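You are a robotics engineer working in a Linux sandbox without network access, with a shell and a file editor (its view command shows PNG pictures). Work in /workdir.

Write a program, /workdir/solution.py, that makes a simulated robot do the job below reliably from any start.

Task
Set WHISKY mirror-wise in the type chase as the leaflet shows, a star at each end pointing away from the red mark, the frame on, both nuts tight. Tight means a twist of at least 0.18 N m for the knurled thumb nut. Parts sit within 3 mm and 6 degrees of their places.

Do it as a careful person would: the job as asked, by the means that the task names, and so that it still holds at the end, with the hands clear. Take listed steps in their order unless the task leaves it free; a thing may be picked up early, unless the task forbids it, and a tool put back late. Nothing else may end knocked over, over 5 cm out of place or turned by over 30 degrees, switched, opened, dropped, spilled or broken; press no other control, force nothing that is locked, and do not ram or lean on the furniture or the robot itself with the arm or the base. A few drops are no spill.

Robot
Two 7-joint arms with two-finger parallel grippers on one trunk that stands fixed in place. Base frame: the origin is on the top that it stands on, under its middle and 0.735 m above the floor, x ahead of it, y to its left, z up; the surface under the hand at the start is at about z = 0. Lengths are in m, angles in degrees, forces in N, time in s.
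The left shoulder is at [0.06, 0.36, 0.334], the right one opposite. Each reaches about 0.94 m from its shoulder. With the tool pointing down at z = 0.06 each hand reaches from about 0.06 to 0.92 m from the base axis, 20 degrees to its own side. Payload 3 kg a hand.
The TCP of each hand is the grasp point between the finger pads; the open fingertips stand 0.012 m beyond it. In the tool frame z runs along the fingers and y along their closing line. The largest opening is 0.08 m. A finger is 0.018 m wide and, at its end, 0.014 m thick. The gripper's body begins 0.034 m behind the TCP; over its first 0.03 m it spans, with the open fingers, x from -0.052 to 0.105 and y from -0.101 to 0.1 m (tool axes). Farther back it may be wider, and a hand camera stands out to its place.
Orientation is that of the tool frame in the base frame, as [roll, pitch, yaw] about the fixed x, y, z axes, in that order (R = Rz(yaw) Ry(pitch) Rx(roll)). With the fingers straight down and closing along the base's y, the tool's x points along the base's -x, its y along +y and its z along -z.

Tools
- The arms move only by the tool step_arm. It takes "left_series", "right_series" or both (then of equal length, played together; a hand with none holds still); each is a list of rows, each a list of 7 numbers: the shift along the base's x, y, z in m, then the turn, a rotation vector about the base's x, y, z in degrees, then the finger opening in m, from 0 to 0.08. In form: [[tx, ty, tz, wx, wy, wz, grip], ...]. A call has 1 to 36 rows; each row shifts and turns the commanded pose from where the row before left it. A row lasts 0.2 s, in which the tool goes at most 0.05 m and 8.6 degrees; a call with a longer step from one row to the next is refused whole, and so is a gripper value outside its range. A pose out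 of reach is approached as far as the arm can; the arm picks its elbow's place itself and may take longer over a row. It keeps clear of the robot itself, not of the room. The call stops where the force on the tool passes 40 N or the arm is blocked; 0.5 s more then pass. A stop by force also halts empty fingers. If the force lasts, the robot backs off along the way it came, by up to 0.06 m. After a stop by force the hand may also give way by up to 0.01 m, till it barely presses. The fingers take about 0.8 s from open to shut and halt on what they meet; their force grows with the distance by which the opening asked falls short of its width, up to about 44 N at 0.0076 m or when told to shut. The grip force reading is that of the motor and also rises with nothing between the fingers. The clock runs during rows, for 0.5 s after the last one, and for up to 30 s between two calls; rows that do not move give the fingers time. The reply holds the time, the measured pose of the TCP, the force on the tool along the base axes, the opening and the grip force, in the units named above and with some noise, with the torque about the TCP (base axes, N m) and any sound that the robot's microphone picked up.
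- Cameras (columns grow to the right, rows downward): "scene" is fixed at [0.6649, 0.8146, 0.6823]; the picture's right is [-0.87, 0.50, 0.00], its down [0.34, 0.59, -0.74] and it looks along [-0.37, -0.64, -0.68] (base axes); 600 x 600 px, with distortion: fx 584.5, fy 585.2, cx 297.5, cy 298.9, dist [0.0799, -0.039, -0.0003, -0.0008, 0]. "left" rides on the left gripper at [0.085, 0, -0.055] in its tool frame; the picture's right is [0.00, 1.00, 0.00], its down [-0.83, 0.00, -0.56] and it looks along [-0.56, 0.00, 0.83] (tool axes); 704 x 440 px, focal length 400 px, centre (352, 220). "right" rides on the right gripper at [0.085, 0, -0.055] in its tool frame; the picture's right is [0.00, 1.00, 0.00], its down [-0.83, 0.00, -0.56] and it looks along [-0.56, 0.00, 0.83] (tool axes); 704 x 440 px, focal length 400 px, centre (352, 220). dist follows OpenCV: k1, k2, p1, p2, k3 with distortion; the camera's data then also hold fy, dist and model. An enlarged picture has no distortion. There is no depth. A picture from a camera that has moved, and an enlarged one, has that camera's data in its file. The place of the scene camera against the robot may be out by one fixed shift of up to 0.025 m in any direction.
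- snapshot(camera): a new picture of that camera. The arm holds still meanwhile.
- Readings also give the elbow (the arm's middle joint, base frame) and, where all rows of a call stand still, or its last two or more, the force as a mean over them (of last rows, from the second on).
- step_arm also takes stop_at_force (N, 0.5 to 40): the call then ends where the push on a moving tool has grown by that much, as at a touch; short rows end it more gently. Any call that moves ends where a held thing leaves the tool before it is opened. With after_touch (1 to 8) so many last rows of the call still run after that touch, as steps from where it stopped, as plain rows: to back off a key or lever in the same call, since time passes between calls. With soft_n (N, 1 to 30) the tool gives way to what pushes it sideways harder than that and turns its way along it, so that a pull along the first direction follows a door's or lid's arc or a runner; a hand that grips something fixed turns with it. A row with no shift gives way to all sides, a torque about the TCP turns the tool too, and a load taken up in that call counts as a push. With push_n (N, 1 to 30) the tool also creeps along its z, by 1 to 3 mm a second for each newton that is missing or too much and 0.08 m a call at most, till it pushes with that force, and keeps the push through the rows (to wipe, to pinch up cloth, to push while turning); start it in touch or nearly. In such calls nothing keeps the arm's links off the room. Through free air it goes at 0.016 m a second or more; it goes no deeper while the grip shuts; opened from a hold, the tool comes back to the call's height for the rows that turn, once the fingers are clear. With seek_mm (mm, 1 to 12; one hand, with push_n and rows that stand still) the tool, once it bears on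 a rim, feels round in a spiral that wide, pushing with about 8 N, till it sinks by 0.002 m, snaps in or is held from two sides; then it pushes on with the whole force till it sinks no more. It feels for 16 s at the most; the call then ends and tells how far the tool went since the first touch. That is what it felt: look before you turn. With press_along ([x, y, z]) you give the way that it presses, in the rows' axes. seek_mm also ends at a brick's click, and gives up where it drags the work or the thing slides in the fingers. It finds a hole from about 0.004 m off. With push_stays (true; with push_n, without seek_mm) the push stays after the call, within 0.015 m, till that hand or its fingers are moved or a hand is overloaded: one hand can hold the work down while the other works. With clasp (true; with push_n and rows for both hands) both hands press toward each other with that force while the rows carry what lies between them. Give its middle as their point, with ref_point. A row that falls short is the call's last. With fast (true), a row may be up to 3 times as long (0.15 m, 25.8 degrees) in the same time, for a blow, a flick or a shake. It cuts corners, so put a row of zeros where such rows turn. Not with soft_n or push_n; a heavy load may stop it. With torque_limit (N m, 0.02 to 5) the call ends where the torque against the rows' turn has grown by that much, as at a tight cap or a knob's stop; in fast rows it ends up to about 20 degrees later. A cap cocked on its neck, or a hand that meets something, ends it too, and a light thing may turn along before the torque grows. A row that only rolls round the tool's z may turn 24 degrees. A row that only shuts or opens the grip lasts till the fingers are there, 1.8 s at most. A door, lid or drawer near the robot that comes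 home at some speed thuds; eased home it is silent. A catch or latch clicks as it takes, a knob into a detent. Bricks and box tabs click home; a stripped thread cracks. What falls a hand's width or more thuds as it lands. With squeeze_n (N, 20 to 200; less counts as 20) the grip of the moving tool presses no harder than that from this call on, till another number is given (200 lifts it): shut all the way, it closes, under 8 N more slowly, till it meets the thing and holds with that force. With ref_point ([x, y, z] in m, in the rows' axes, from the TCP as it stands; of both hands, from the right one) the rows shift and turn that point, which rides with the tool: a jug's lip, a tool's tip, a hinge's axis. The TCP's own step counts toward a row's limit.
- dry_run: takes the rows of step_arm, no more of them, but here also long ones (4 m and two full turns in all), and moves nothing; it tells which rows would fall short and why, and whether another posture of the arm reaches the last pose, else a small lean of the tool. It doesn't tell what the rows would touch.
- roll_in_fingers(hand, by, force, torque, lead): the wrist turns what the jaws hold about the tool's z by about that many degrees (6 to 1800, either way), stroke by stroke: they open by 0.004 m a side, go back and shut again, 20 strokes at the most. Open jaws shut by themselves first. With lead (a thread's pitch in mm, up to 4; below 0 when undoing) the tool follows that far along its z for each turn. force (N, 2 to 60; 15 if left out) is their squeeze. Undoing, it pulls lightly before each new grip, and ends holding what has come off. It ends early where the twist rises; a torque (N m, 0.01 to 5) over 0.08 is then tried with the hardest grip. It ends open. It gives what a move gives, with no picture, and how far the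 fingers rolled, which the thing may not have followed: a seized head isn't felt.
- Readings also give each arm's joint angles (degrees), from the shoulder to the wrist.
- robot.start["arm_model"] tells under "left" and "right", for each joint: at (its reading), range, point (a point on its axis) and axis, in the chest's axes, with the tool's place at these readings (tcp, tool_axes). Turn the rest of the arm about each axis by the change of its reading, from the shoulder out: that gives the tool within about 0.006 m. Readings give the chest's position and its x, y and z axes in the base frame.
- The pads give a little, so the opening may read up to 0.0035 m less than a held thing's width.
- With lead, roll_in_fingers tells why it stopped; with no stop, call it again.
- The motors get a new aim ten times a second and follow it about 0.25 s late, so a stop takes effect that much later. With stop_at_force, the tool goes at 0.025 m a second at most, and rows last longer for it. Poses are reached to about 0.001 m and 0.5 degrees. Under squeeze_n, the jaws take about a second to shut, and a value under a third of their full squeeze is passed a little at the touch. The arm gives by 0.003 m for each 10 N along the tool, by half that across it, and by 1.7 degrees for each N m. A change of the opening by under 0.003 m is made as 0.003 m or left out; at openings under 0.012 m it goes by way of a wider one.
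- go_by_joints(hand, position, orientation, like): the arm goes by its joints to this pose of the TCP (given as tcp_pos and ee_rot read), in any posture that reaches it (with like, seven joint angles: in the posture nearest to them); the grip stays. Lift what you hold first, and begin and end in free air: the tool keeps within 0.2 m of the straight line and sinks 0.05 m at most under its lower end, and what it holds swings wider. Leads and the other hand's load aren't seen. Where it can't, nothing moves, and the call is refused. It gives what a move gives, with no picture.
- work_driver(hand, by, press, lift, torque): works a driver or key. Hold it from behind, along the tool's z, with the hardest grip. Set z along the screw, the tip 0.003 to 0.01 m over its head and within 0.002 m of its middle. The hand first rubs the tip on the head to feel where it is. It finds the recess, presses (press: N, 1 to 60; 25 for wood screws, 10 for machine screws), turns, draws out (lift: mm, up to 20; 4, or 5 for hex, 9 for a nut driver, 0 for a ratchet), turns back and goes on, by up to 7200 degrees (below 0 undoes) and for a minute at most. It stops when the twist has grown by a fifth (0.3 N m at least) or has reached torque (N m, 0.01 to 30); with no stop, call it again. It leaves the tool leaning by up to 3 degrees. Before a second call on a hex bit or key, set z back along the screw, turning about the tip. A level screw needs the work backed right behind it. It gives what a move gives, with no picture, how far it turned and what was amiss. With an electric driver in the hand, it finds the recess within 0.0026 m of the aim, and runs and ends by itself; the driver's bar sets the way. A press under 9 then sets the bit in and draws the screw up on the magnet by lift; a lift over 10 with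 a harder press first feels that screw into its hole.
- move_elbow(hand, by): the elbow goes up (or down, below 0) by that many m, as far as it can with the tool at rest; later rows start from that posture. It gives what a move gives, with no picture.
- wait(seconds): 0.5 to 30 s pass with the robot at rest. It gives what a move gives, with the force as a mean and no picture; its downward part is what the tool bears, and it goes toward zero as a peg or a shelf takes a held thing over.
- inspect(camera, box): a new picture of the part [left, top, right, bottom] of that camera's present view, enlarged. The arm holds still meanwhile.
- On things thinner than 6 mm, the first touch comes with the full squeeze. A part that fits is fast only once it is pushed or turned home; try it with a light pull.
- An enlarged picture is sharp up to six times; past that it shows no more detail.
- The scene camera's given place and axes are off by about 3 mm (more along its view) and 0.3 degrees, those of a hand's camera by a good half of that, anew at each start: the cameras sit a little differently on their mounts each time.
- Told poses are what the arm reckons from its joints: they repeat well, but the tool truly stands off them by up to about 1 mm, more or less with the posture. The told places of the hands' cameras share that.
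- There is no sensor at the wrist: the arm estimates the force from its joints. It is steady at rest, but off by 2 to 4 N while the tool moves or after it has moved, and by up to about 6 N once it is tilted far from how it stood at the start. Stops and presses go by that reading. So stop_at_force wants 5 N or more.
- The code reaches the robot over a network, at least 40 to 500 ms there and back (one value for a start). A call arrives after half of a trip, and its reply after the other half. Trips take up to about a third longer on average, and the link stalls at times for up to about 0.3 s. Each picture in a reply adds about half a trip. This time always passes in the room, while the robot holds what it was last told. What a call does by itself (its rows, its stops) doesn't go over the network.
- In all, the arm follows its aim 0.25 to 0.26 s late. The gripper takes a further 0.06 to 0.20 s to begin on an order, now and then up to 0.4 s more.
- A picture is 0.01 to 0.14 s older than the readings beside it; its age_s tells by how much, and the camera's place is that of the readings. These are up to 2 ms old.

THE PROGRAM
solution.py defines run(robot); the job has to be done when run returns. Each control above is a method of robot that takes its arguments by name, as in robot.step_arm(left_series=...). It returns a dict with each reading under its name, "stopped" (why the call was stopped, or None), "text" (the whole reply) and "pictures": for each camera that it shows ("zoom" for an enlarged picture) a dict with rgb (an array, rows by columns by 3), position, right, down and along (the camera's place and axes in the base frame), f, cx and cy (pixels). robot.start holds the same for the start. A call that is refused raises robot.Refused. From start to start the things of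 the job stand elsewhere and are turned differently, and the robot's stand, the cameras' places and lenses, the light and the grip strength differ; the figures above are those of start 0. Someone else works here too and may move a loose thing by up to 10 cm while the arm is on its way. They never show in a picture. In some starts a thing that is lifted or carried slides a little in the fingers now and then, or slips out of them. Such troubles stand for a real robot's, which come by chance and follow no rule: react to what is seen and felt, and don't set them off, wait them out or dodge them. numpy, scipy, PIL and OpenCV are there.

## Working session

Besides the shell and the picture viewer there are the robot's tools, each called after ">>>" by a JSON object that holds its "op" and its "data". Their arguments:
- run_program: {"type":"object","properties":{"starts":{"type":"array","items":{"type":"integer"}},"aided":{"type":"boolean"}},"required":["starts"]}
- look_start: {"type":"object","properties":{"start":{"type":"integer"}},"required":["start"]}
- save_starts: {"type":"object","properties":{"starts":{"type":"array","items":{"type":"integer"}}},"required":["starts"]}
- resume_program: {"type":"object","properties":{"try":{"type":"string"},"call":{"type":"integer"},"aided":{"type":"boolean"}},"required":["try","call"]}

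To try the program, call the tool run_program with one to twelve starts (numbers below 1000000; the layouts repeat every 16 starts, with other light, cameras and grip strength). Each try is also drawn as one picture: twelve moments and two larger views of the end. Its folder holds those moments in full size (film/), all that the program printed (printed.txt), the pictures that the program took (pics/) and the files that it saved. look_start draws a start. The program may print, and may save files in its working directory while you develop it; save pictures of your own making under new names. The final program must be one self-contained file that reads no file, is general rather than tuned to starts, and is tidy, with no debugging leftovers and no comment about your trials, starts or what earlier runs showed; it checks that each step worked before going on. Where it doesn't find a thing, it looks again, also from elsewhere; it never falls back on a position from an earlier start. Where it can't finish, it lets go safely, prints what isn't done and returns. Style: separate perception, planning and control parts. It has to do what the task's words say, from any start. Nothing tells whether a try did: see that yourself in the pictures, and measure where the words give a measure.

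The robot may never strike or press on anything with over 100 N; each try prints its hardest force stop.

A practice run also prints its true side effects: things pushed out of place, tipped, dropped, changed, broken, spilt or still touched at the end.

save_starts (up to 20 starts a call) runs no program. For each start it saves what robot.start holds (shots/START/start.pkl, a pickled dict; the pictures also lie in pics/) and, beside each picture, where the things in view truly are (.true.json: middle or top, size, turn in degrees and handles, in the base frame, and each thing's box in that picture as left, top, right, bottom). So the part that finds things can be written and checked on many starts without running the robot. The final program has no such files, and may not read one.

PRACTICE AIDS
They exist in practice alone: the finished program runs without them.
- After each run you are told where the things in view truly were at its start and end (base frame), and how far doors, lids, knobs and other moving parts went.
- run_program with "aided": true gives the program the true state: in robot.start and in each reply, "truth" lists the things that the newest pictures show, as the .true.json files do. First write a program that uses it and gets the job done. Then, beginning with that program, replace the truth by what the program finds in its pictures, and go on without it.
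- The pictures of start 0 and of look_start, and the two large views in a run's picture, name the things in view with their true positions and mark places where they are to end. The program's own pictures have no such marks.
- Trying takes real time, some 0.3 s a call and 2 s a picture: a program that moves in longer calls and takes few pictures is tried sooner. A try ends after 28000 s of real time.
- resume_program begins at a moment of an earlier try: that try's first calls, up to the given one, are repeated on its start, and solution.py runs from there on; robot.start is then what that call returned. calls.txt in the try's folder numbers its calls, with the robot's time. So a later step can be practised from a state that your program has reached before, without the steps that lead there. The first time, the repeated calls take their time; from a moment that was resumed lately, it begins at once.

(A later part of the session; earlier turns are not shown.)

```bash
cd /workdir && wc -l src/*.py && cat build.py && cat src/a_head.py
```

```text
  168 src/a_head.py
  485 src/b_perception.py
  285 src/c_planning.py
  144 src/d_control.py
   87 src/dev.py
  204 src/e_job.py
   23 src/x1.py
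 1396 total
import sys,glob
parts=[open(f).read().rstrip('\n')+'\n' for f in sorted(glob.glob('/workdir/src/[a-e]_*.py'))]
src='\n\n'.join(parts)
open('/workdir/tmp/sol.py','w').write(src)
for extra in sys.argv[1:]:
    src+='\n\n'+open(f'/workdir/src/{extra}.py').read()
open('/workdir/solution.py','w').write(src)
compile(src,'solution.py','exec')
print('built',len(src.splitlines()),'lines')
"""Set WHISKY mirror-wise in the type chase, put the frame on and tighten both nuts.

The file has five parts: geometry, perception, planning, control and the job itself.
Lengths are in mm and angles in degrees, except where the robot is spoken to. A pose is a
4 x 4 matrix. A part's origin is the middle of its underside. The chase's y axis points away
from the red mark, and a type's y axis points to the top of its glyph.
"""
from collections import namedtuple
from contextlib import suppress
from dataclasses import dataclass
from functools import lru_cache
from itertools import chain, islice, product

import cv2
import numpy as np
from scipy.spatial.transform import Rotation

# ======================================================================================
# Geometry
# ======================================================================================

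CHASE = (270.0, 60.0, 22.0)
POCKET = (174.6, 28.0)
POCKET_FLOOR = 10.5
TAB = (80.0, 22.0, 8.0)
MARK = (7.2, -27.3, -16.3)    # the red triangle: half its width, y of its base and of its tip
STUD_X, STUD_TOP = 113.0, 43.0
FRAME = (264.0, 44.0, 8.0)
WINDOW = (176.0, 22.0)
FRAME_HOLE = 3.85
REST = (190.0, 60.0, 14.0)
NUT_RADIUS, NUT_HEIGHT, NUT_PITCH = 12.8, 13.0, 1.0
TYPE_WIDTH = {"star": 23.0, "W": 29.0, "H": 24.5, "I": 14.0, "S": 17.0, "K": 21.5, "Y": 20.0}
BODY_DEPTH, BODY_TOP, GLYPH_TOP = 20.0, 36.0, 38.0
FOOT_DEPTH, FOOT_TOP = 26.0, 11.0
LEAFLET_WIDTH, LEAFLET_LENGTH, LEAFLET_LEAN = 420.0, 320.0, 35.0

# The leaflet's order of setting: from right to left as seen from the red mark.
LINE = ("star", "W", "H", "I", "S", "K", "Y", "star")
SAME_UPSIDE_DOWN = ("H", "I", "S", "frame")


def mirrored(half):
    return half + [(-x, y) for x, y in reversed(half) if x != 0]


def half_turned(half):
    return half + [(-x, -y) for x, y in half]


# Outlines of the glyphs as they look on the types from above, counter-clockwise.
GLYPHS = {
    "star": mirrored([(0, -4.1), (5, -7.4), (3.3, -1.6), (8.1, 2.1), (2.1, 2.2), (0, 7.9)]),
    "W": mirrored([(0, 1.4), (4.1, -7.7), (5.1, -8.5), (6.3, -8.2), (6.8, -7.5), (12, 6.2),
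                   (13.5, 6.2), (13.5, 8), (8, 8), (8, 6.2), (8.8, 6.2), (5.3, -3.2),
                   (1.3, 5.5), (0.5, 6.3)]),
    "H": mirrored([(6.1, -1.5), (6.1, -6.2), (4.85, -6.2), (4.85, -8), (10.3, -8), (10.3, -6.2),
                   (9, -6.2), (9, 6.2), (10.3, 6.2), (10.3, 8), (4.85, 8), (4.85, 6.2),
                   (6.1, 6.2), (6.1, 1.5)]),
    "I": mirrored([(2.75, -8), (2.75, -6.2), (1.45, -6.2), (1.45, 6.2), (2.75, 6.2), (2.75, 8)]),
    "S": half_turned([(-0.3, 8.2), (-2, 8), (-3.6, 7.4), (-5.2, 6.1), (-5.7, 5.2), (-3.4, 3.6),
                      (-2.1, 4.9), (-0.2, 5.4), (1.1, 5.2), (2.9, 4.3), (3.2, 3.7), (3.2, 3),
                      (2, 1.8), (-2.1, 1.2), (-4.7, -0.2), (-5.9, -1.7), (-6.2, -3.7),
                      (-5.7, -5.4), (-3.8, -7.2), (-1.6, -8.1)]),
    "K": [(-9.8, 8), (-9.8, 6.2), (-7.9, 6.2), (-1, 1.1), (-8.2, -6.2), (-9.8, -6.2), (-9.8, -8),
          (-4.4, -8), (-4.3, -6.4), (1.5, -0.6), (4.6, -2.8), (4.6, -6.2), (3.3, -6.2), (3.3, -8),
          (8.8, -8), (8.8, -6.2), (7.5, -6.2), (7.5, 6.2), (8.8, 6.2), (8.8, 8), (3.3, 8),
          (3.3, 6.2), (4.6, 6.2), (4.6, 0.8), (-4.1, 6.8), (-4.4, 8)],
    "Y": mirrored([(2.75, -8), (2.75, -6.2), (1.5, -6.2), (1.5, -0.6), (7.4, 6.2), (9, 6.2),
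                   (9, 8), (3.6, 8), (3.6, 6.2), (0, 2.2)]),
}

# A box, given by its pose and by its lowest and highest corner in that pose's axes.
Box = namedtuple("Box", "pose low high")


@dataclass(eq=False)
class Part:
    """A thing of the job: a glyph's name, "nut", "frame", "chase", "rest" or "leaflet"."""
    kind: str
    pose: np.ndarray
    score: float = 1.0


def pose_of(x=0.0, y=0.0, z=0.0, roll=0.0, pitch=0.0, yaw=0.0):
    pose = np.eye(4)
    pose[:3, :3] = Rotation.from_euler("xyz", [roll, pitch, yaw], degrees=True).as_matrix()
    pose[:3, 3] = x, y, z
    return pose


def inverse(pose):
    return np.linalg.inv(pose)


def transform(pose, points):
    return np.asarray(points, float) @ pose[:3, :3].T + pose[:3, 3]


def raised(pose, height):
    return pose_of(z=height) @ pose


def yaw_of(pose):
    return np.degrees(np.arctan2(pose[1, 0], pose[0, 0]))


def tilt_of(pose):
    return np.degrees(np.arccos(np.clip(pose[2, 2], -1, 1)))


def wrap(angle):
    return (angle + 180.0) % 360.0 - 180.0


def apart(a, b):
    """Level distance between two poses."""
    return np.linalg.norm(a[:2, 3] - b[:2, 3])


def difference(start, end):
    """Shift and rotation vector, in the base's axes, that lead from one pose to another."""
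    turn = Rotation.from_matrix(end[:3, :3] @ start[:3, :3].T).as_rotvec(degrees=True)
    return np.r_[end[:3, 3] - start[:3, 3], turn]


def stepped(pose, step):
    """The pose after a shift and a rotation vector in the base's axes."""
    result = pose.copy()
    result[:3, :3] = Rotation.from_rotvec(step[3:], degrees=True).as_matrix() @ pose[:3, :3]
    result[:3, 3] += step[:3]
    return result


def block(pose, length, width, top, bottom=0.0, x=0.0, y=0.0):
    return Box(pose, np.array([x - length / 2, y - width / 2, bottom]),
               np.array([x + length / 2, y + width / 2, top]))


def boxes_of(part):
    """The room that a part takes up."""
    pose = part.pose
    if part.kind == "chase":
        return [block(pose, *CHASE), block(pose, *TAB, y=(CHASE[1] + TAB[1]) / 2),
                block(pose, 6, 6, STUD_TOP, x=STUD_X), block(pose, 6, 6, STUD_TOP, x=-STUD_X)]
    if part.kind == "frame":
        rail, end = (FRAME[1] - WINDOW[1]) / 2, (FRAME[0] - WINDOW[0]) / 2
        return [box for side in (-1, 1) for box in (
            block(pose, FRAME[0], rail, FRAME[2], y=side * (FRAME[1] - rail) / 2),
            block(pose, end, FRAME[1], FRAME[2], x=side * (FRAME[0] - end) / 2))]
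    if part.kind == "rest":
        return [block(pose, REST[0], 20, REST[2])] + [
            block(pose, 12, REST[1], REST[2], x=side * (REST[0] / 2 - 6)) for side in (-1, 1)]
    if part.kind == "nut":
        return [block(pose, 2 * NUT_RADIUS, 2 * NUT_RADIUS, NUT_HEIGHT)]
    if part.kind == "leaflet":
        sheet = pose @ pose_of(roll=-LEAFLET_LEAN)
        return [block(sheet, LEAFLET_WIDTH, 150, LEAFLET_LENGTH, y=75)]
    width = TYPE_WIDTH[part.kind]
    return [block(pose, width, BODY_DEPTH, BODY_TOP), block(pose, width, FOOT_DEPTH, FOOT_TOP)]


def finger_boxes(tool, opening):
    """The room that the two fingers take up."""
    return [box for side in (-1, 1) for box in (
        block(tool, 18, 14, 12, -7, y=side * (opening / 2 + 7)),
        block(tool, 20, 20, -7, -20, y=side * (opening / 2 + 10)),
        block(tool, 21, 26, -20, -36, y=side * (opening / 2 + 13)))]
```

```bash
cd /workdir && cat src/b_perception.py
```

```text
# ======================================================================================
# Perception
# ======================================================================================

UP = (0.0, 0.0, 1.0)
BRIGHT, DARK, EITHER = 1, -1, 0

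# The outcome of an edge fit. For each of the six freedoms, support is the share of the
# telling edges that was found in the pictures.
Fit = namedtuple("Fit", "pose support matches")


class View:
    """A picture with its camera. The mount corrects the camera's told pose."""

    def __init__(self, picture, mount, hidden_by=()):
        axes = np.column_stack([picture["right"], picture["down"], picture["along"]])
        self.told = np.eye(4)
        self.told[:3, :3] = Rotation.from_matrix(axes).as_matrix()
        self.told[:3, 3] = 1000 * np.asarray(picture["position"])
        self.mount = mount
        self.focal = picture["f"]
        self.centre = np.array([picture["cx"], picture["cy"]]) - 0.5
        self.image = cv2.GaussianBlur(np.asarray(picture["rgb"], np.float32), (0, 0), 0.7)
        self.hidden_by = list(hidden_by)

    @property
    def pose(self):
        return self.told @ self.mount

    def project(self, points):
        """Pixels and depths of points in the base frame."""
        local = transform(inverse(self.pose), points)
        depth = np.maximum(local[..., 2], 1e-3)
        return local[..., :2] / depth[..., None] * self.focal + self.centre, depth

    def shows(self, points, boxes=(), border=2):
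        """Which points lie in the picture with no box before them."""
        pixels, _ = self.project(points)
        size = np.array(self.image.shape[1::-1])
        free = np.all((pixels >= border) & (pixels <= size - 1 - border), axis=-1)
        for box in [*self.hidden_by, *boxes]:
            to_box = inverse(box.pose)
            eye = transform(to_box, self.pose[:3, 3])
            ray = transform(to_box, points) - eye
            ray[np.abs(ray) < 1e-9] = 1e-9
            a, b = (box.low + 0.3 - eye) / ray, (box.high - 0.3 - eye) / ray
            enter, leave = np.minimum(a, b).max(axis=-1), np.maximum(a, b).min(axis=-1)
            free &= ~((enter < leave) & (enter < 1) & (leave > 0))
        return free

    def sample(self, pixels):
        return cv2.remap(self.image, pixels.astype(np.float32), None, cv2.INTER_LINEAR,
                         borderMode=cv2.BORDER_REPLICATE)

    def rectify(self, grid, boxes=()):
        """The colours at a grid of points, and where they are valid."""
        pixels, depth = self.project(grid)
        cell = np.linalg.norm(grid[0, 1] - grid[0, 0]) * self.focal / np.median(depth)
        image = cv2.GaussianBlur(self.image, (0, 0), cell / 3) if 2 < cell < 60 else self.image
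        colours = cv2.remap(image, pixels.astype(np.float32), None, cv2.INTER_LINEAR,
                            borderMode=cv2.BORDER_REPLICATE)
        return colours, self.shows(grid, boxes)


def grid_on(plane, half_x, half_y, step):
    """Points on a pose's x-y plane; x grows with the column and y with the row."""
    nx, ny = int(half_x / step), int(half_y / step)
    x, y = np.meshgrid(np.arange(-nx, nx + 1) * step, np.arange(-ny, ny + 1) * step)
    return transform(plane, np.stack([x, y, np.zeros_like(x)], axis=-1))


# ---- Wire models. A row holds a point, its edge's direction, the side from which the edge
# ---- can be seen, and whether the face to its left is the brighter or the darker one.

def edge(start, end, facing=UP, shade=EITHER, spacing=3.0, trim=0.5):
    start, end = np.array(start, float), np.array(end, float)
    length = np.linalg.norm(end - start)
    count = max(1, round(length / spacing))
    along = trim + (np.arange(count) + 0.5) / count * (length - 2 * trim)
    way = (end - start) / length
    return np.array([[*(start + s * way), *way, *facing, shade] for s in along])


def rectangle(length, width, z, shade=EITHER, spacing=4.0):
    corners = [(sx * length / 2, sy * width / 2, z)
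               for sx, sy in ((-1, -1), (1, -1), (1, 1), (-1, 1))]
    return np.vstack([edge(corners[i - 1], corners[i], UP, shade, spacing / (2 - i % 2))
                      for i in range(4)])


def circle(x, radius, z, shade=EITHER, count=16):
    turn = np.arange(count) * 2 * np.pi / count
    return np.array([[x + radius * c, radius * s, z, -s, c, 0, *UP, shade]
                     for c, s in zip(np.cos(turn), np.sin(turn))])


def glyph_edges(kind):
    """The bright relief against the black top: its base on the near side, its top beyond."""
    outline, rows = GLYPHS[kind], []
    for a, b in zip(outline, outline[1:] + outline[:1]):
        if np.hypot(b[0] - a[0], b[1] - a[1]) > 1.5:
            out = np.array([b[1] - a[1], a[0] - b[0], 0.0])
            rows += [edge((*a, BODY_TOP), (*b, BODY_TOP), out, BRIGHT, 1.5, 0.3),
                     edge((*a, GLYPH_TOP), (*b, GLYPH_TOP), -out, BRIGHT, 1.5, 0.3)]
    return np.vstack(rows)


def type_edges(kind):
    half, rows = TYPE_WIDTH[kind] / 2, []
    for side, end in product((-1, 1), (-1, 1)):
        x, facing = side * half, (side, 0, 0)
        rows += [edge((x, end * BODY_DEPTH / 2, FOOT_TOP + 2),
                      (x, end * BODY_DEPTH / 2, BODY_TOP - 1), facing),
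                 edge((x, end * FOOT_DEPTH / 2, 1), (x, end * FOOT_DEPTH / 2, FOOT_TOP - 1), facing),
                 edge((x, 0, 0.2), (x, end * (FOOT_DEPTH / 2 - 1), 0.2), facing, spacing=1.5)]
    top = rectangle(2 * half, BODY_DEPTH, BODY_TOP, DARK, 2.5)
    return np.vstack([glyph_edges(kind), top, *rows])


def chase_edges():
    top, near, far = CHASE[2], CHASE[1] / 2, CHASE[1] / 2 + TAB[1]
    mark = [(-MARK[0], MARK[1], top), (MARK[0], MARK[1], top), (0, MARK[2], top)]
    tab = [(side * TAB[0] / 2, y, TAB[2]) for side, y in ((1, near), (1, far), (-1, far), (-1, near))]
    return np.vstack([rectangle(*CHASE[:2], top), rectangle(*POCKET, top),
                      *(edge(a, b, trim=1.5) for a, b in zip(tab, tab[1:])),
                      circle(STUD_X, 2, STUD_TOP, count=8), circle(-STUD_X, 2, STUD_TOP, count=8),
                      *(edge(mark[i - 1], mark[i], spacing=1.5, trim=1) for i in range(3))])


def frame_edges():
    top = FRAME[2]
    return np.vstack([rectangle(*FRAME[:2], top), rectangle(*WINDOW, top),
                      circle(STUD_X, FRAME_HOLE, top), circle(-STUD_X, FRAME_HOLE, top)])


def nut_edges():
    return np.vstack([circle(0, NUT_RADIUS - 0.8, NUT_HEIGHT, count=48),
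                      circle(0, 3.2, NUT_HEIGHT - 0.7, DARK, 24)])


def leaflet_edges():
    half, lean = LEAFLET_WIDTH / 2, pose_of(roll=-LEAFLET_LEAN)
    corners = transform(lean, [(-half, 0, 200), (-half, 0, 3), (half, 0, 3), (half, 0, 200)])
    return np.vstack([edge(a, b, spacing=8) for a, b in zip(corners, corners[1:])])


@lru_cache(maxsize=None)
def edges_of(kind):
    makers = {"chase": chase_edges, "frame": frame_edges, "nut": nut_edges,
              "leaflet": leaflet_edges}
    return makers[kind]() if kind in makers else type_edges(kind)


# ---- Fitting a wire model to the edges in pictures

def edge_profiles(view, part, spread, boxes, steps):
    """Edge strength across each visible point of the model, and how the pose moves it."""
    rows = edges_of(part.kind)
    turn = part.pose[:3, :3]
    points, way = transform(part.pose, rows[:, :3]), rows[:, 3:6] @ turn.T
    faces_eye = np.sum((rows[:, 6:9] @ turn.T) * (view.pose[:3, 3] - points), axis=1) > 0
    own = [] if part.kind in ("nut", "leaflet") else boxes_of(part)
    seen = faces_eye & view.shows(points, [*own, *boxes], border=4)
    if not seen.any():
        return None
    rows, points, way = rows[seen], points[seen], way[seen]
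    pixels, depth = view.project(points)
    tangent = view.project(points + 0.1 * way)[0] - pixels
    tangent /= np.linalg.norm(tangent, axis=1, keepdims=True) + 1e-9
    normal = np.column_stack([tangent[:, 1], -tangent[:, 0]])
    per_mm = view.focal / depth
    slopes = np.column_stack([
        np.sum((view.project(transform(part.pose @ pose_of(*nudge), rows[:, :3]))[0] - pixels)
               * normal, axis=1) / per_mm / 0.01 for nudge in 0.01 * np.eye(6)])
    reach = np.max(np.linalg.norm(slopes * spread, axis=1)) + 1.0
    offsets = np.linspace(-reach, reach, steps)
    across = pixels[:, None] + (offsets * per_mm[:, None])[..., None] * normal[:, None]
    change = sum(view.sample(across + k * tangent[:, None] + 0.7 * normal[:, None])
                 - view.sample(across + k * tangent[:, None] - 0.7 * normal[:, None])
                 for k in (-2, -1, 0, 1, 2)) / 7
    strength = np.linalg.norm(change, axis=2) / np.sqrt(3)
    strength[change.sum(axis=2) * rows[:, 9:] < 0] = 0
    left, mid, right = strength[:, :-2], strength[:, 1:-1], strength[:, 2:]
    weight = np.where((mid > left) & (mid >= right), mid ** 2 / (mid ** 2 + 3.0 ** 2), 0)
    bend = np.minimum(left - 2 * mid + right, -1e-6)
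    place = offsets[1:-1] + np.clip((left - right) / (2 * bend), -1, 1) * (offsets[1] - offsets[0])
    best = np.argsort(-weight, axis=1)[:, :12]
    return dict(local=rows[:, :3], pixels=pixels, normal=normal, per_mm=per_mm, slopes=slopes,
                place=np.take_along_axis(place, best, 1), weight=np.take_along_axis(weight, best, 1))


def agreement(found, moves, blur):
    """For each move of the pose and each point: how well an edge lies at the moved point."""
    miss = (moves @ found["slopes"].T)[..., None] - found["place"]
    return found["weight"] * np.exp(-0.5 * (miss / blur) ** 2)


def best_move(found, spread, blur):
    """Search the whole spread for the move that lays most points on edges."""
    random = np.random.default_rng(0)
    reach = np.abs(found["place"]).max()
    offsets = np.linspace(-reach, reach, 161)
    width = max(blur, reach / 5)
    moves = np.vstack([np.zeros(6), random.uniform(-1, 1, (1500, 6)) * spread])
    scale = np.sqrt(np.mean(found["slopes"] ** 2, axis=0)) + 1e-9
    rows = np.arange(len(found["slopes"]))
    for _ in range(5):
        miss = offsets[:, None, None] - found["place"]
        table = (found["weight"] * np.exp(-0.5 * (miss / width) ** 2)).max(axis=2)
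        index = np.rint((moves @ found["slopes"].T + reach) / (offsets[1] - offsets[0]))
        score = table[np.clip(index, 0, 160).astype(int), rows].sum(axis=1)
        leaders = moves[np.argsort(-score)[:40]]
        scatter = random.normal(size=(1000, 6)) * np.minimum(width / scale, spread)
        scatter *= random.random((1000, 6)) < 0.5
        moves = np.vstack([leaders, np.clip(np.repeat(leaders, 25, 0) + scatter, -spread, spread)])
        width = max(blur, width * 0.6)
    return moves[0]


def fit_edges(views, part, spread, boxes=(), blur=0.25):
    """Move a part, by up to spread along and about its own axes, onto its edges in the views."""
    spread = np.asarray(spread, float)
    pose, support, matches = part.pose, np.zeros(6), []
    for coarse in (True, False):
        each = [(view, edge_profiles(view, Part(part.kind, pose), spread * coarse, boxes,
                                     160 if coarse else 40)) for view in views]
        each = [(view, one) for view, one in each if one]
        if not each:
            return Fit(pose, np.zeros(6), [])
        found = {key: np.concatenate([one[key] for _, one in each]) for key in each[0][1]}
        slopes, rows = found["slopes"], np.arange(len(found["slopes"]))
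        move = best_move(found, spread, blur) if coarse else np.zeros(6)
        stiffness = np.diag((blur / np.maximum(spread, 1e-6)) ** 2)
        for width in blur * np.array([2, 1.5, 1, 1, 1]):
            fits = agreement(found, move, width)
            weight, place = fits.max(axis=1), found["place"][rows, fits.argmax(axis=1)]
            move = np.linalg.solve(slopes.T * weight @ slopes + stiffness, slopes.T @ (weight * place))
        pose = pose @ pose_of(*move)
        support = weight @ slopes ** 2 / (np.sum(slopes ** 2, axis=0) + 1.0)
        targets = found["pixels"] + (place * found["per_mm"])[:, None] * found["normal"]
        ends = np.cumsum([len(one["local"]) for _, one in each])[:-1]
        pieces = [np.split(column, ends) for column in (
            found["local"], targets, found["normal"] / found["per_mm"][:, None], weight)]
        matches = list(zip([view for view, _ in each], *pieces))
    return Fit(pose, support, matches)


def calibrate(fits, mount):
    """The camera's mount and the part's pose that explain fits made from several sides."""
    values, pose = np.zeros(9), fits[0].pose

    def misses(values):
        rows = [values[3:] * (0.3, 0.3, 0.3, 2.5, 2.5, 2.5)]
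        for view, local, targets, normal, weight in (m for fit in fits for m in fit.matches):
            view.mount = mount @ pose_of(*values[3:])
            placed = transform(pose @ pose_of(*values[:2], yaw=values[2]), local)
            rows.append(np.sqrt(weight) * np.sum((view.project(placed)[0] - targets) * normal, 1))
        return np.concatenate(rows)

    for _ in range(3):
        now = misses(values)
        slopes = np.column_stack([(misses(values + 0.01 * e) - now) / 0.01 for e in np.eye(9)])
        values -= np.linalg.lstsq(slopes, now, rcond=None)[0]
    scatter = np.sqrt(np.mean(misses(values) ** 2))
    return mount @ pose_of(*values[3:]), pose @ pose_of(*values[:2], yaw=values[2]), scatter


# ---- Finding things in pictures from above

def peaks_of(image, radius, least, most=60):
    """Rows and columns of an image's local maxima, highest first."""
    top = cv2.dilate(image, np.ones((2 * radius + 1,) * 2, np.uint8))
    rows, columns = np.nonzero((image == top) & (image > least))
    order = np.argsort(-image[rows, columns])[:most]
    return list(zip(rows[order], columns[order]))


def filled(outline, yaw, half, step):
    """A turned outline, drawn smoothly on a square grid."""
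    size, fine = 2 * half + 1, 8
    points = transform(pose_of(yaw=yaw), [(x, y, 0) for x, y in outline])[:, :2]
    canvas = np.zeros((size * fine, size * fine), np.uint8)
    cv2.fillPoly(canvas, [np.rint(((points / step + half + 0.5) * fine - 0.5) * 16).astype(np.int32)],
                 255, shift=4)
    return cv2.resize(canvas, (size, size), interpolation=cv2.INTER_AREA).astype(np.float32) / 255


def oblong(length, width, x=0.0, y=0.0):
    return [(x + sx * length / 2, y + sy * width / 2)
            for sx, sy in ((-1, -1), (1, -1), (1, 1), (-1, 1))]


@lru_cache(maxsize=None)
def glyph_bank():
    """Each glyph on its black top at every turn, on a 1 mm grid, ready for correlation."""
    labels, patterns, masks = [], [], []
    for kind, outline in GLYPHS.items():
        for yaw in range(0, 180 if kind in SAME_UPSIDE_DOWN else 360, 6):
            mask = filled(oblong(TYPE_WIDTH[kind] - 1.5, BODY_DEPTH - 1), yaw, 17, 1.0).ravel()
            pattern = cv2.GaussianBlur(filled(outline, yaw, 17, 1.0), (0, 0), 0.7).ravel()
            pattern = pattern - pattern @ mask / mask.sum()
            labels.append((kind, yaw))
            patterns.append(pattern * mask / np.sqrt(pattern ** 2 @ mask))
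            masks.append(mask)
    return labels, np.array(patterns), np.array(masks)


def read_glyph(view, x, y, base=0.0, reach=5):
    """The type that best explains the picture round a place; it stands at the height base."""
    grid = grid_on(pose_of(x, y, base + GLYPH_TOP - 0.7), 17 + reach, 17 + reach, 1.0)
    colours, valid = view.rectify(grid)
    grey = np.sqrt(colours[..., :2].mean(axis=2))
    patches = np.lib.stride_tricks.sliding_window_view(grey - grey.mean(), (35, 35)).reshape(-1, 35 * 35)
    labels, patterns, masks = glyph_bank()
    spread = patches ** 2 @ masks.T - (patches @ masks.T) ** 2 / masks.sum(axis=1)
    scores = patches @ patterns.T / np.sqrt(spread + 0.05 * masks.sum(axis=1))
    place, best = np.unravel_index(scores.argmax(), scores.shape)
    row, column = divmod(place, 2 * reach + 1)
    whole = valid[row + 9:row + 26, column + 9:column + 26].all()
    kind, yaw = labels[best]
    return Part(kind, pose_of(x + column - reach, y + row - reach, base, yaw=yaw),
                float(scores[place, best]) * whole)


def ground_of(view, z, step):
    """A grid at the height z that covers the near part of what a view shows."""
    size = np.array(view.image.shape[1::-1])
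    rays = (np.array([(0, 0), (1, 0), (0, 1), (1, 1)]) * size - view.centre) / view.focal
    rays = np.column_stack([rays, np.ones(4)]) @ view.pose[:3, :3].T
    eye = view.pose[:3, 3]
    drop = eye[2] - z
    reach = rays[:, :2] * drop / np.maximum(-rays[:, 2:], np.linalg.norm(rays[:, :2], axis=1)[:, None] / 1.6)
    low, high = reach.min(axis=0), reach.max(axis=0)
    return grid_on(pose_of(*(eye[:2] + (low + high) / 2), z), *((high - low) / 2 + 2 * step), step)


def disc(radius, inner=-1.0):
    span = np.arange(-int(radius), int(radius) + 1)
    distance = np.hypot(*np.meshgrid(span, span))
    shape = ((distance <= radius) & (distance > inner)).astype(np.float32)
    return shape / shape.sum()


def mean_over(image, kernel):
    return cv2.filter2D(image, -1, kernel, borderType=cv2.BORDER_REPLICATE)


def find_types(view, base=0.0):
    """The upright types in a view."""
    grid = ground_of(view, base + GLYPH_TOP - 0.7, 1.0)
    colours, valid = view.rectify(grid)
    level = np.log(colours[..., :2].mean(axis=2) + 8)
    detail = np.abs(level - cv2.GaussianBlur(level, (0, 0), 2.0))
    busy = mean_over(np.minimum(detail, 0.3), disc(8)) * valid
    found = [read_glyph(view, *grid[spot][:2], base) for spot in peaks_of(busy, 5, 0.05)]
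    return distinct([part for part in found if part.score > 0.68])


def tints(colours):
    """How much bluer and how much redder than the wooden top each colour is."""
    red, green, blue = np.moveaxis(np.log(colours + 4), -1, 0)
    return blue - red, red - green


def find_nuts(view, base=0.0):
    """The nuts in a view: even grey discs with a dark bore and an edge all round."""
    grid = ground_of(view, base + NUT_HEIGHT, 1.0)
    colours, valid = view.rectify(grid)
    level = np.log(colours.mean(axis=2) + 8)
    ring = disc(10.5, 5.0)
    face = mean_over(level, ring)
    rough = np.sqrt(np.maximum(mean_over(level ** 2, ring) - face ** 2, 0))
    bore = face - mean_over(level, disc(2.0))
    grey = mean_over(tints(colours)[1], ring) < 0.45
    score = bore / (rough + 0.08) * grey * (mean_over(valid.astype(np.float32), disc(12)) > 0.97)
    found = []
    for spot in peaks_of(score.astype(np.float32), 8, 2.0, 8):
        guess = Part("nut", pose_of(*grid[spot][:2], base))
        fit = fit_edges([view], guess, (1.5, 1.5, 0, 0, 0, 0), blur=0.6)
        found.append(Part("nut", fit.pose, float(fit.support[:2].min())))
    return distinct([part for part in found if part.score > 0.4])


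def distinct(parts, gap=12.0):
    """Of the parts found at one place, the best."""
    kept = []
    for part in sorted(parts, key=lambda part: -part.score):
        if all(apart(part.pose, other.pose) > gap for other in kept):
            kept.append(part)
    return kept


def top_view(views, z, step):
    """The views joined on a level grid; each cell comes from the steepest view of it."""
    corners = np.vstack([ground_of(view, z, 50)[::1, ::1].reshape(-1, 3) for view in views])
    low, high = corners.min(axis=0), corners.max(axis=0)
    grid = grid_on(pose_of(*(low + high) / 2), *((high - low) / 2)[:2], step)
    joined, nearest = np.zeros(grid.shape, np.float32), np.full(grid.shape[:2], np.inf)
    for view in views:
        colours, valid = view.rectify(grid)
        slant = np.linalg.norm(grid[..., :2] - view.pose[:2, 3], axis=-1) / view.pose[2, 3]
        better = valid & (slant < nearest)
        joined[better], nearest[better] = colours[better], slant[better]
    return grid, joined, np.isfinite(nearest)


def find_shape(grid, likeness, valid, inside, outside, turns):
    """Where outlines lie best: likeness is to be high in the one set and low in the other."""
    step = np.linalg.norm(grid[0, 1] - grid[0, 0])
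    half = int(np.linalg.norm(np.vstack(inside + outside), axis=1).max() / step) + 1
    signed = ((likeness - 0.5) * valid).astype(np.float32)
    best, pose = -np.inf, None
    for yaw in turns:
        high, low = (sum(filled(outline, yaw, half, step) for outline in outlines)
                     for outlines in (inside, outside))
        score = cv2.filter2D(signed, -1, high / high.sum() - low / low.sum(),
                             borderType=cv2.BORDER_CONSTANT)
        spot = np.unravel_index(score.argmax(), score.shape)
        if score[spot] > best:
            best, pose = float(score[spot]), pose_of(*grid[spot][:2], yaw=yaw)
    return pose, best


def material_maps(views, z, step=3.0):
    """A level grid, where it is seen, and how grey, how red and how light each cell is."""
    grid, colours, valid = top_view(views, z, step)
    cool, red = tints(colours)
    light = np.log(colours.mean(axis=2) + 4)
    warm = valid & (cool <= np.median(cool[valid]))
    return (grid, valid, np.clip((cool - np.median(cool[warm]) - 0.2) / 0.3, 0, 1),
            np.clip((red - np.median(red[warm]) - 0.25) / 0.25, 0, 1), light - np.median(light[warm]))


def find_chase(views):
    """The chase: a grey bar with a tab on one side and the red mark on the other."""
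    grid, valid, grey, red, _ = material_maps(views, CHASE[2])
    length, width = CHASE[:2]
    inside = [oblong(length - 6, 6, y=side * (width / 2 - 4)) for side in (-1, 1)]
    outside = [oblong(length, 8, y=side * (width / 2 + 8)) for side in (-1, 1)]
    outside += 3 * [oblong(8, width, x=side * (length / 2 + 8)) for side in (-1, 1)]
    inside += 3 * [oblong(8, width - 6, x=side * (length / 2 - 6)) for side in (-1, 1)]
    pose, score = find_shape(grid, grey, valid, inside, outside, range(0, 180, 3))
    fit = fit_edges(views, Part("chase", pose), (6, 6, 0, 0, 0, 2.5), blur=0.6)
    poses = [fit.pose, fit.pose @ pose_of(yaw=180)]
    marks = [redness(views, transform(pose, [(0, -24.5, CHASE[2])])) for pose in poses]
    if score < 0.45 or abs(marks[0] - marks[1]) < 0.3:
        return None
    return Part("chase", poses[int(np.argmax(marks))], score)


def redness(views, points):
    """The mean redness at some points, over the views that show them."""
    seen = [tints(view.sample(view.project(points)[0][None]))[1][0][view.shows(points)]
            for view in views]
    seen = np.concatenate(seen)
    return float(seen.mean()) if len(seen) else 0.0


def find_frame(views, base=REST[2]):
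    """The frame: an orange bar with a long window."""
    grid, valid, _, red, _ = material_maps(views, base + FRAME[2])
    length, width = FRAME[:2]
    inside = [oblong(length - 4, 7, y=side * 16.5) for side in (-1, 1)]
    inside += [oblong(36, width - 4, x=side * 111) for side in (-1, 1)]
    outside = [oblong(length, 8, y=side * (width / 2 + 9)) for side in (-1, 1)]
    outside += 3 * [oblong(8, width, x=side * (length / 2 + 9)) for side in (-1, 1)]
    pose, score = find_shape(grid, red, valid, inside, outside, range(0, 180, 3))
    if score < 0.5:
        return None
    fit = fit_edges(views, Part("frame", raised(pose, base)), (6, 6, 0, 0, 0, 2.5), blur=0.6)
    return Part("frame", fit.pose, score)


def find_leaflet(views):
    """The leaflet, by the line along which its white sheet stands on the wood."""
    grid, valid, grey, _, light = material_maps(views, 0.0, 4.0)
    paper = grey * np.clip((light + 0.6) / 0.3, 0, 1)
    inside = [oblong(LEAFLET_WIDTH - 10, 10, y=9)]
    outside = [oblong(LEAFLET_WIDTH, 12, y=-10)]
    outside += 3 * [oblong(24, 10, x=side * (LEAFLET_WIDTH / 2 + 22), y=9) for side in (-1, 1)]
    pose, score = find_shape(grid, paper, valid, inside, outside, range(0, 360, 3))
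    if score < 0.5:
        return None
    return Part("leaflet", fit_edges(views, Part("leaflet", pose), (12, 8, 0, 0, 0, 2.5), blur=1.0).pose, score)
```

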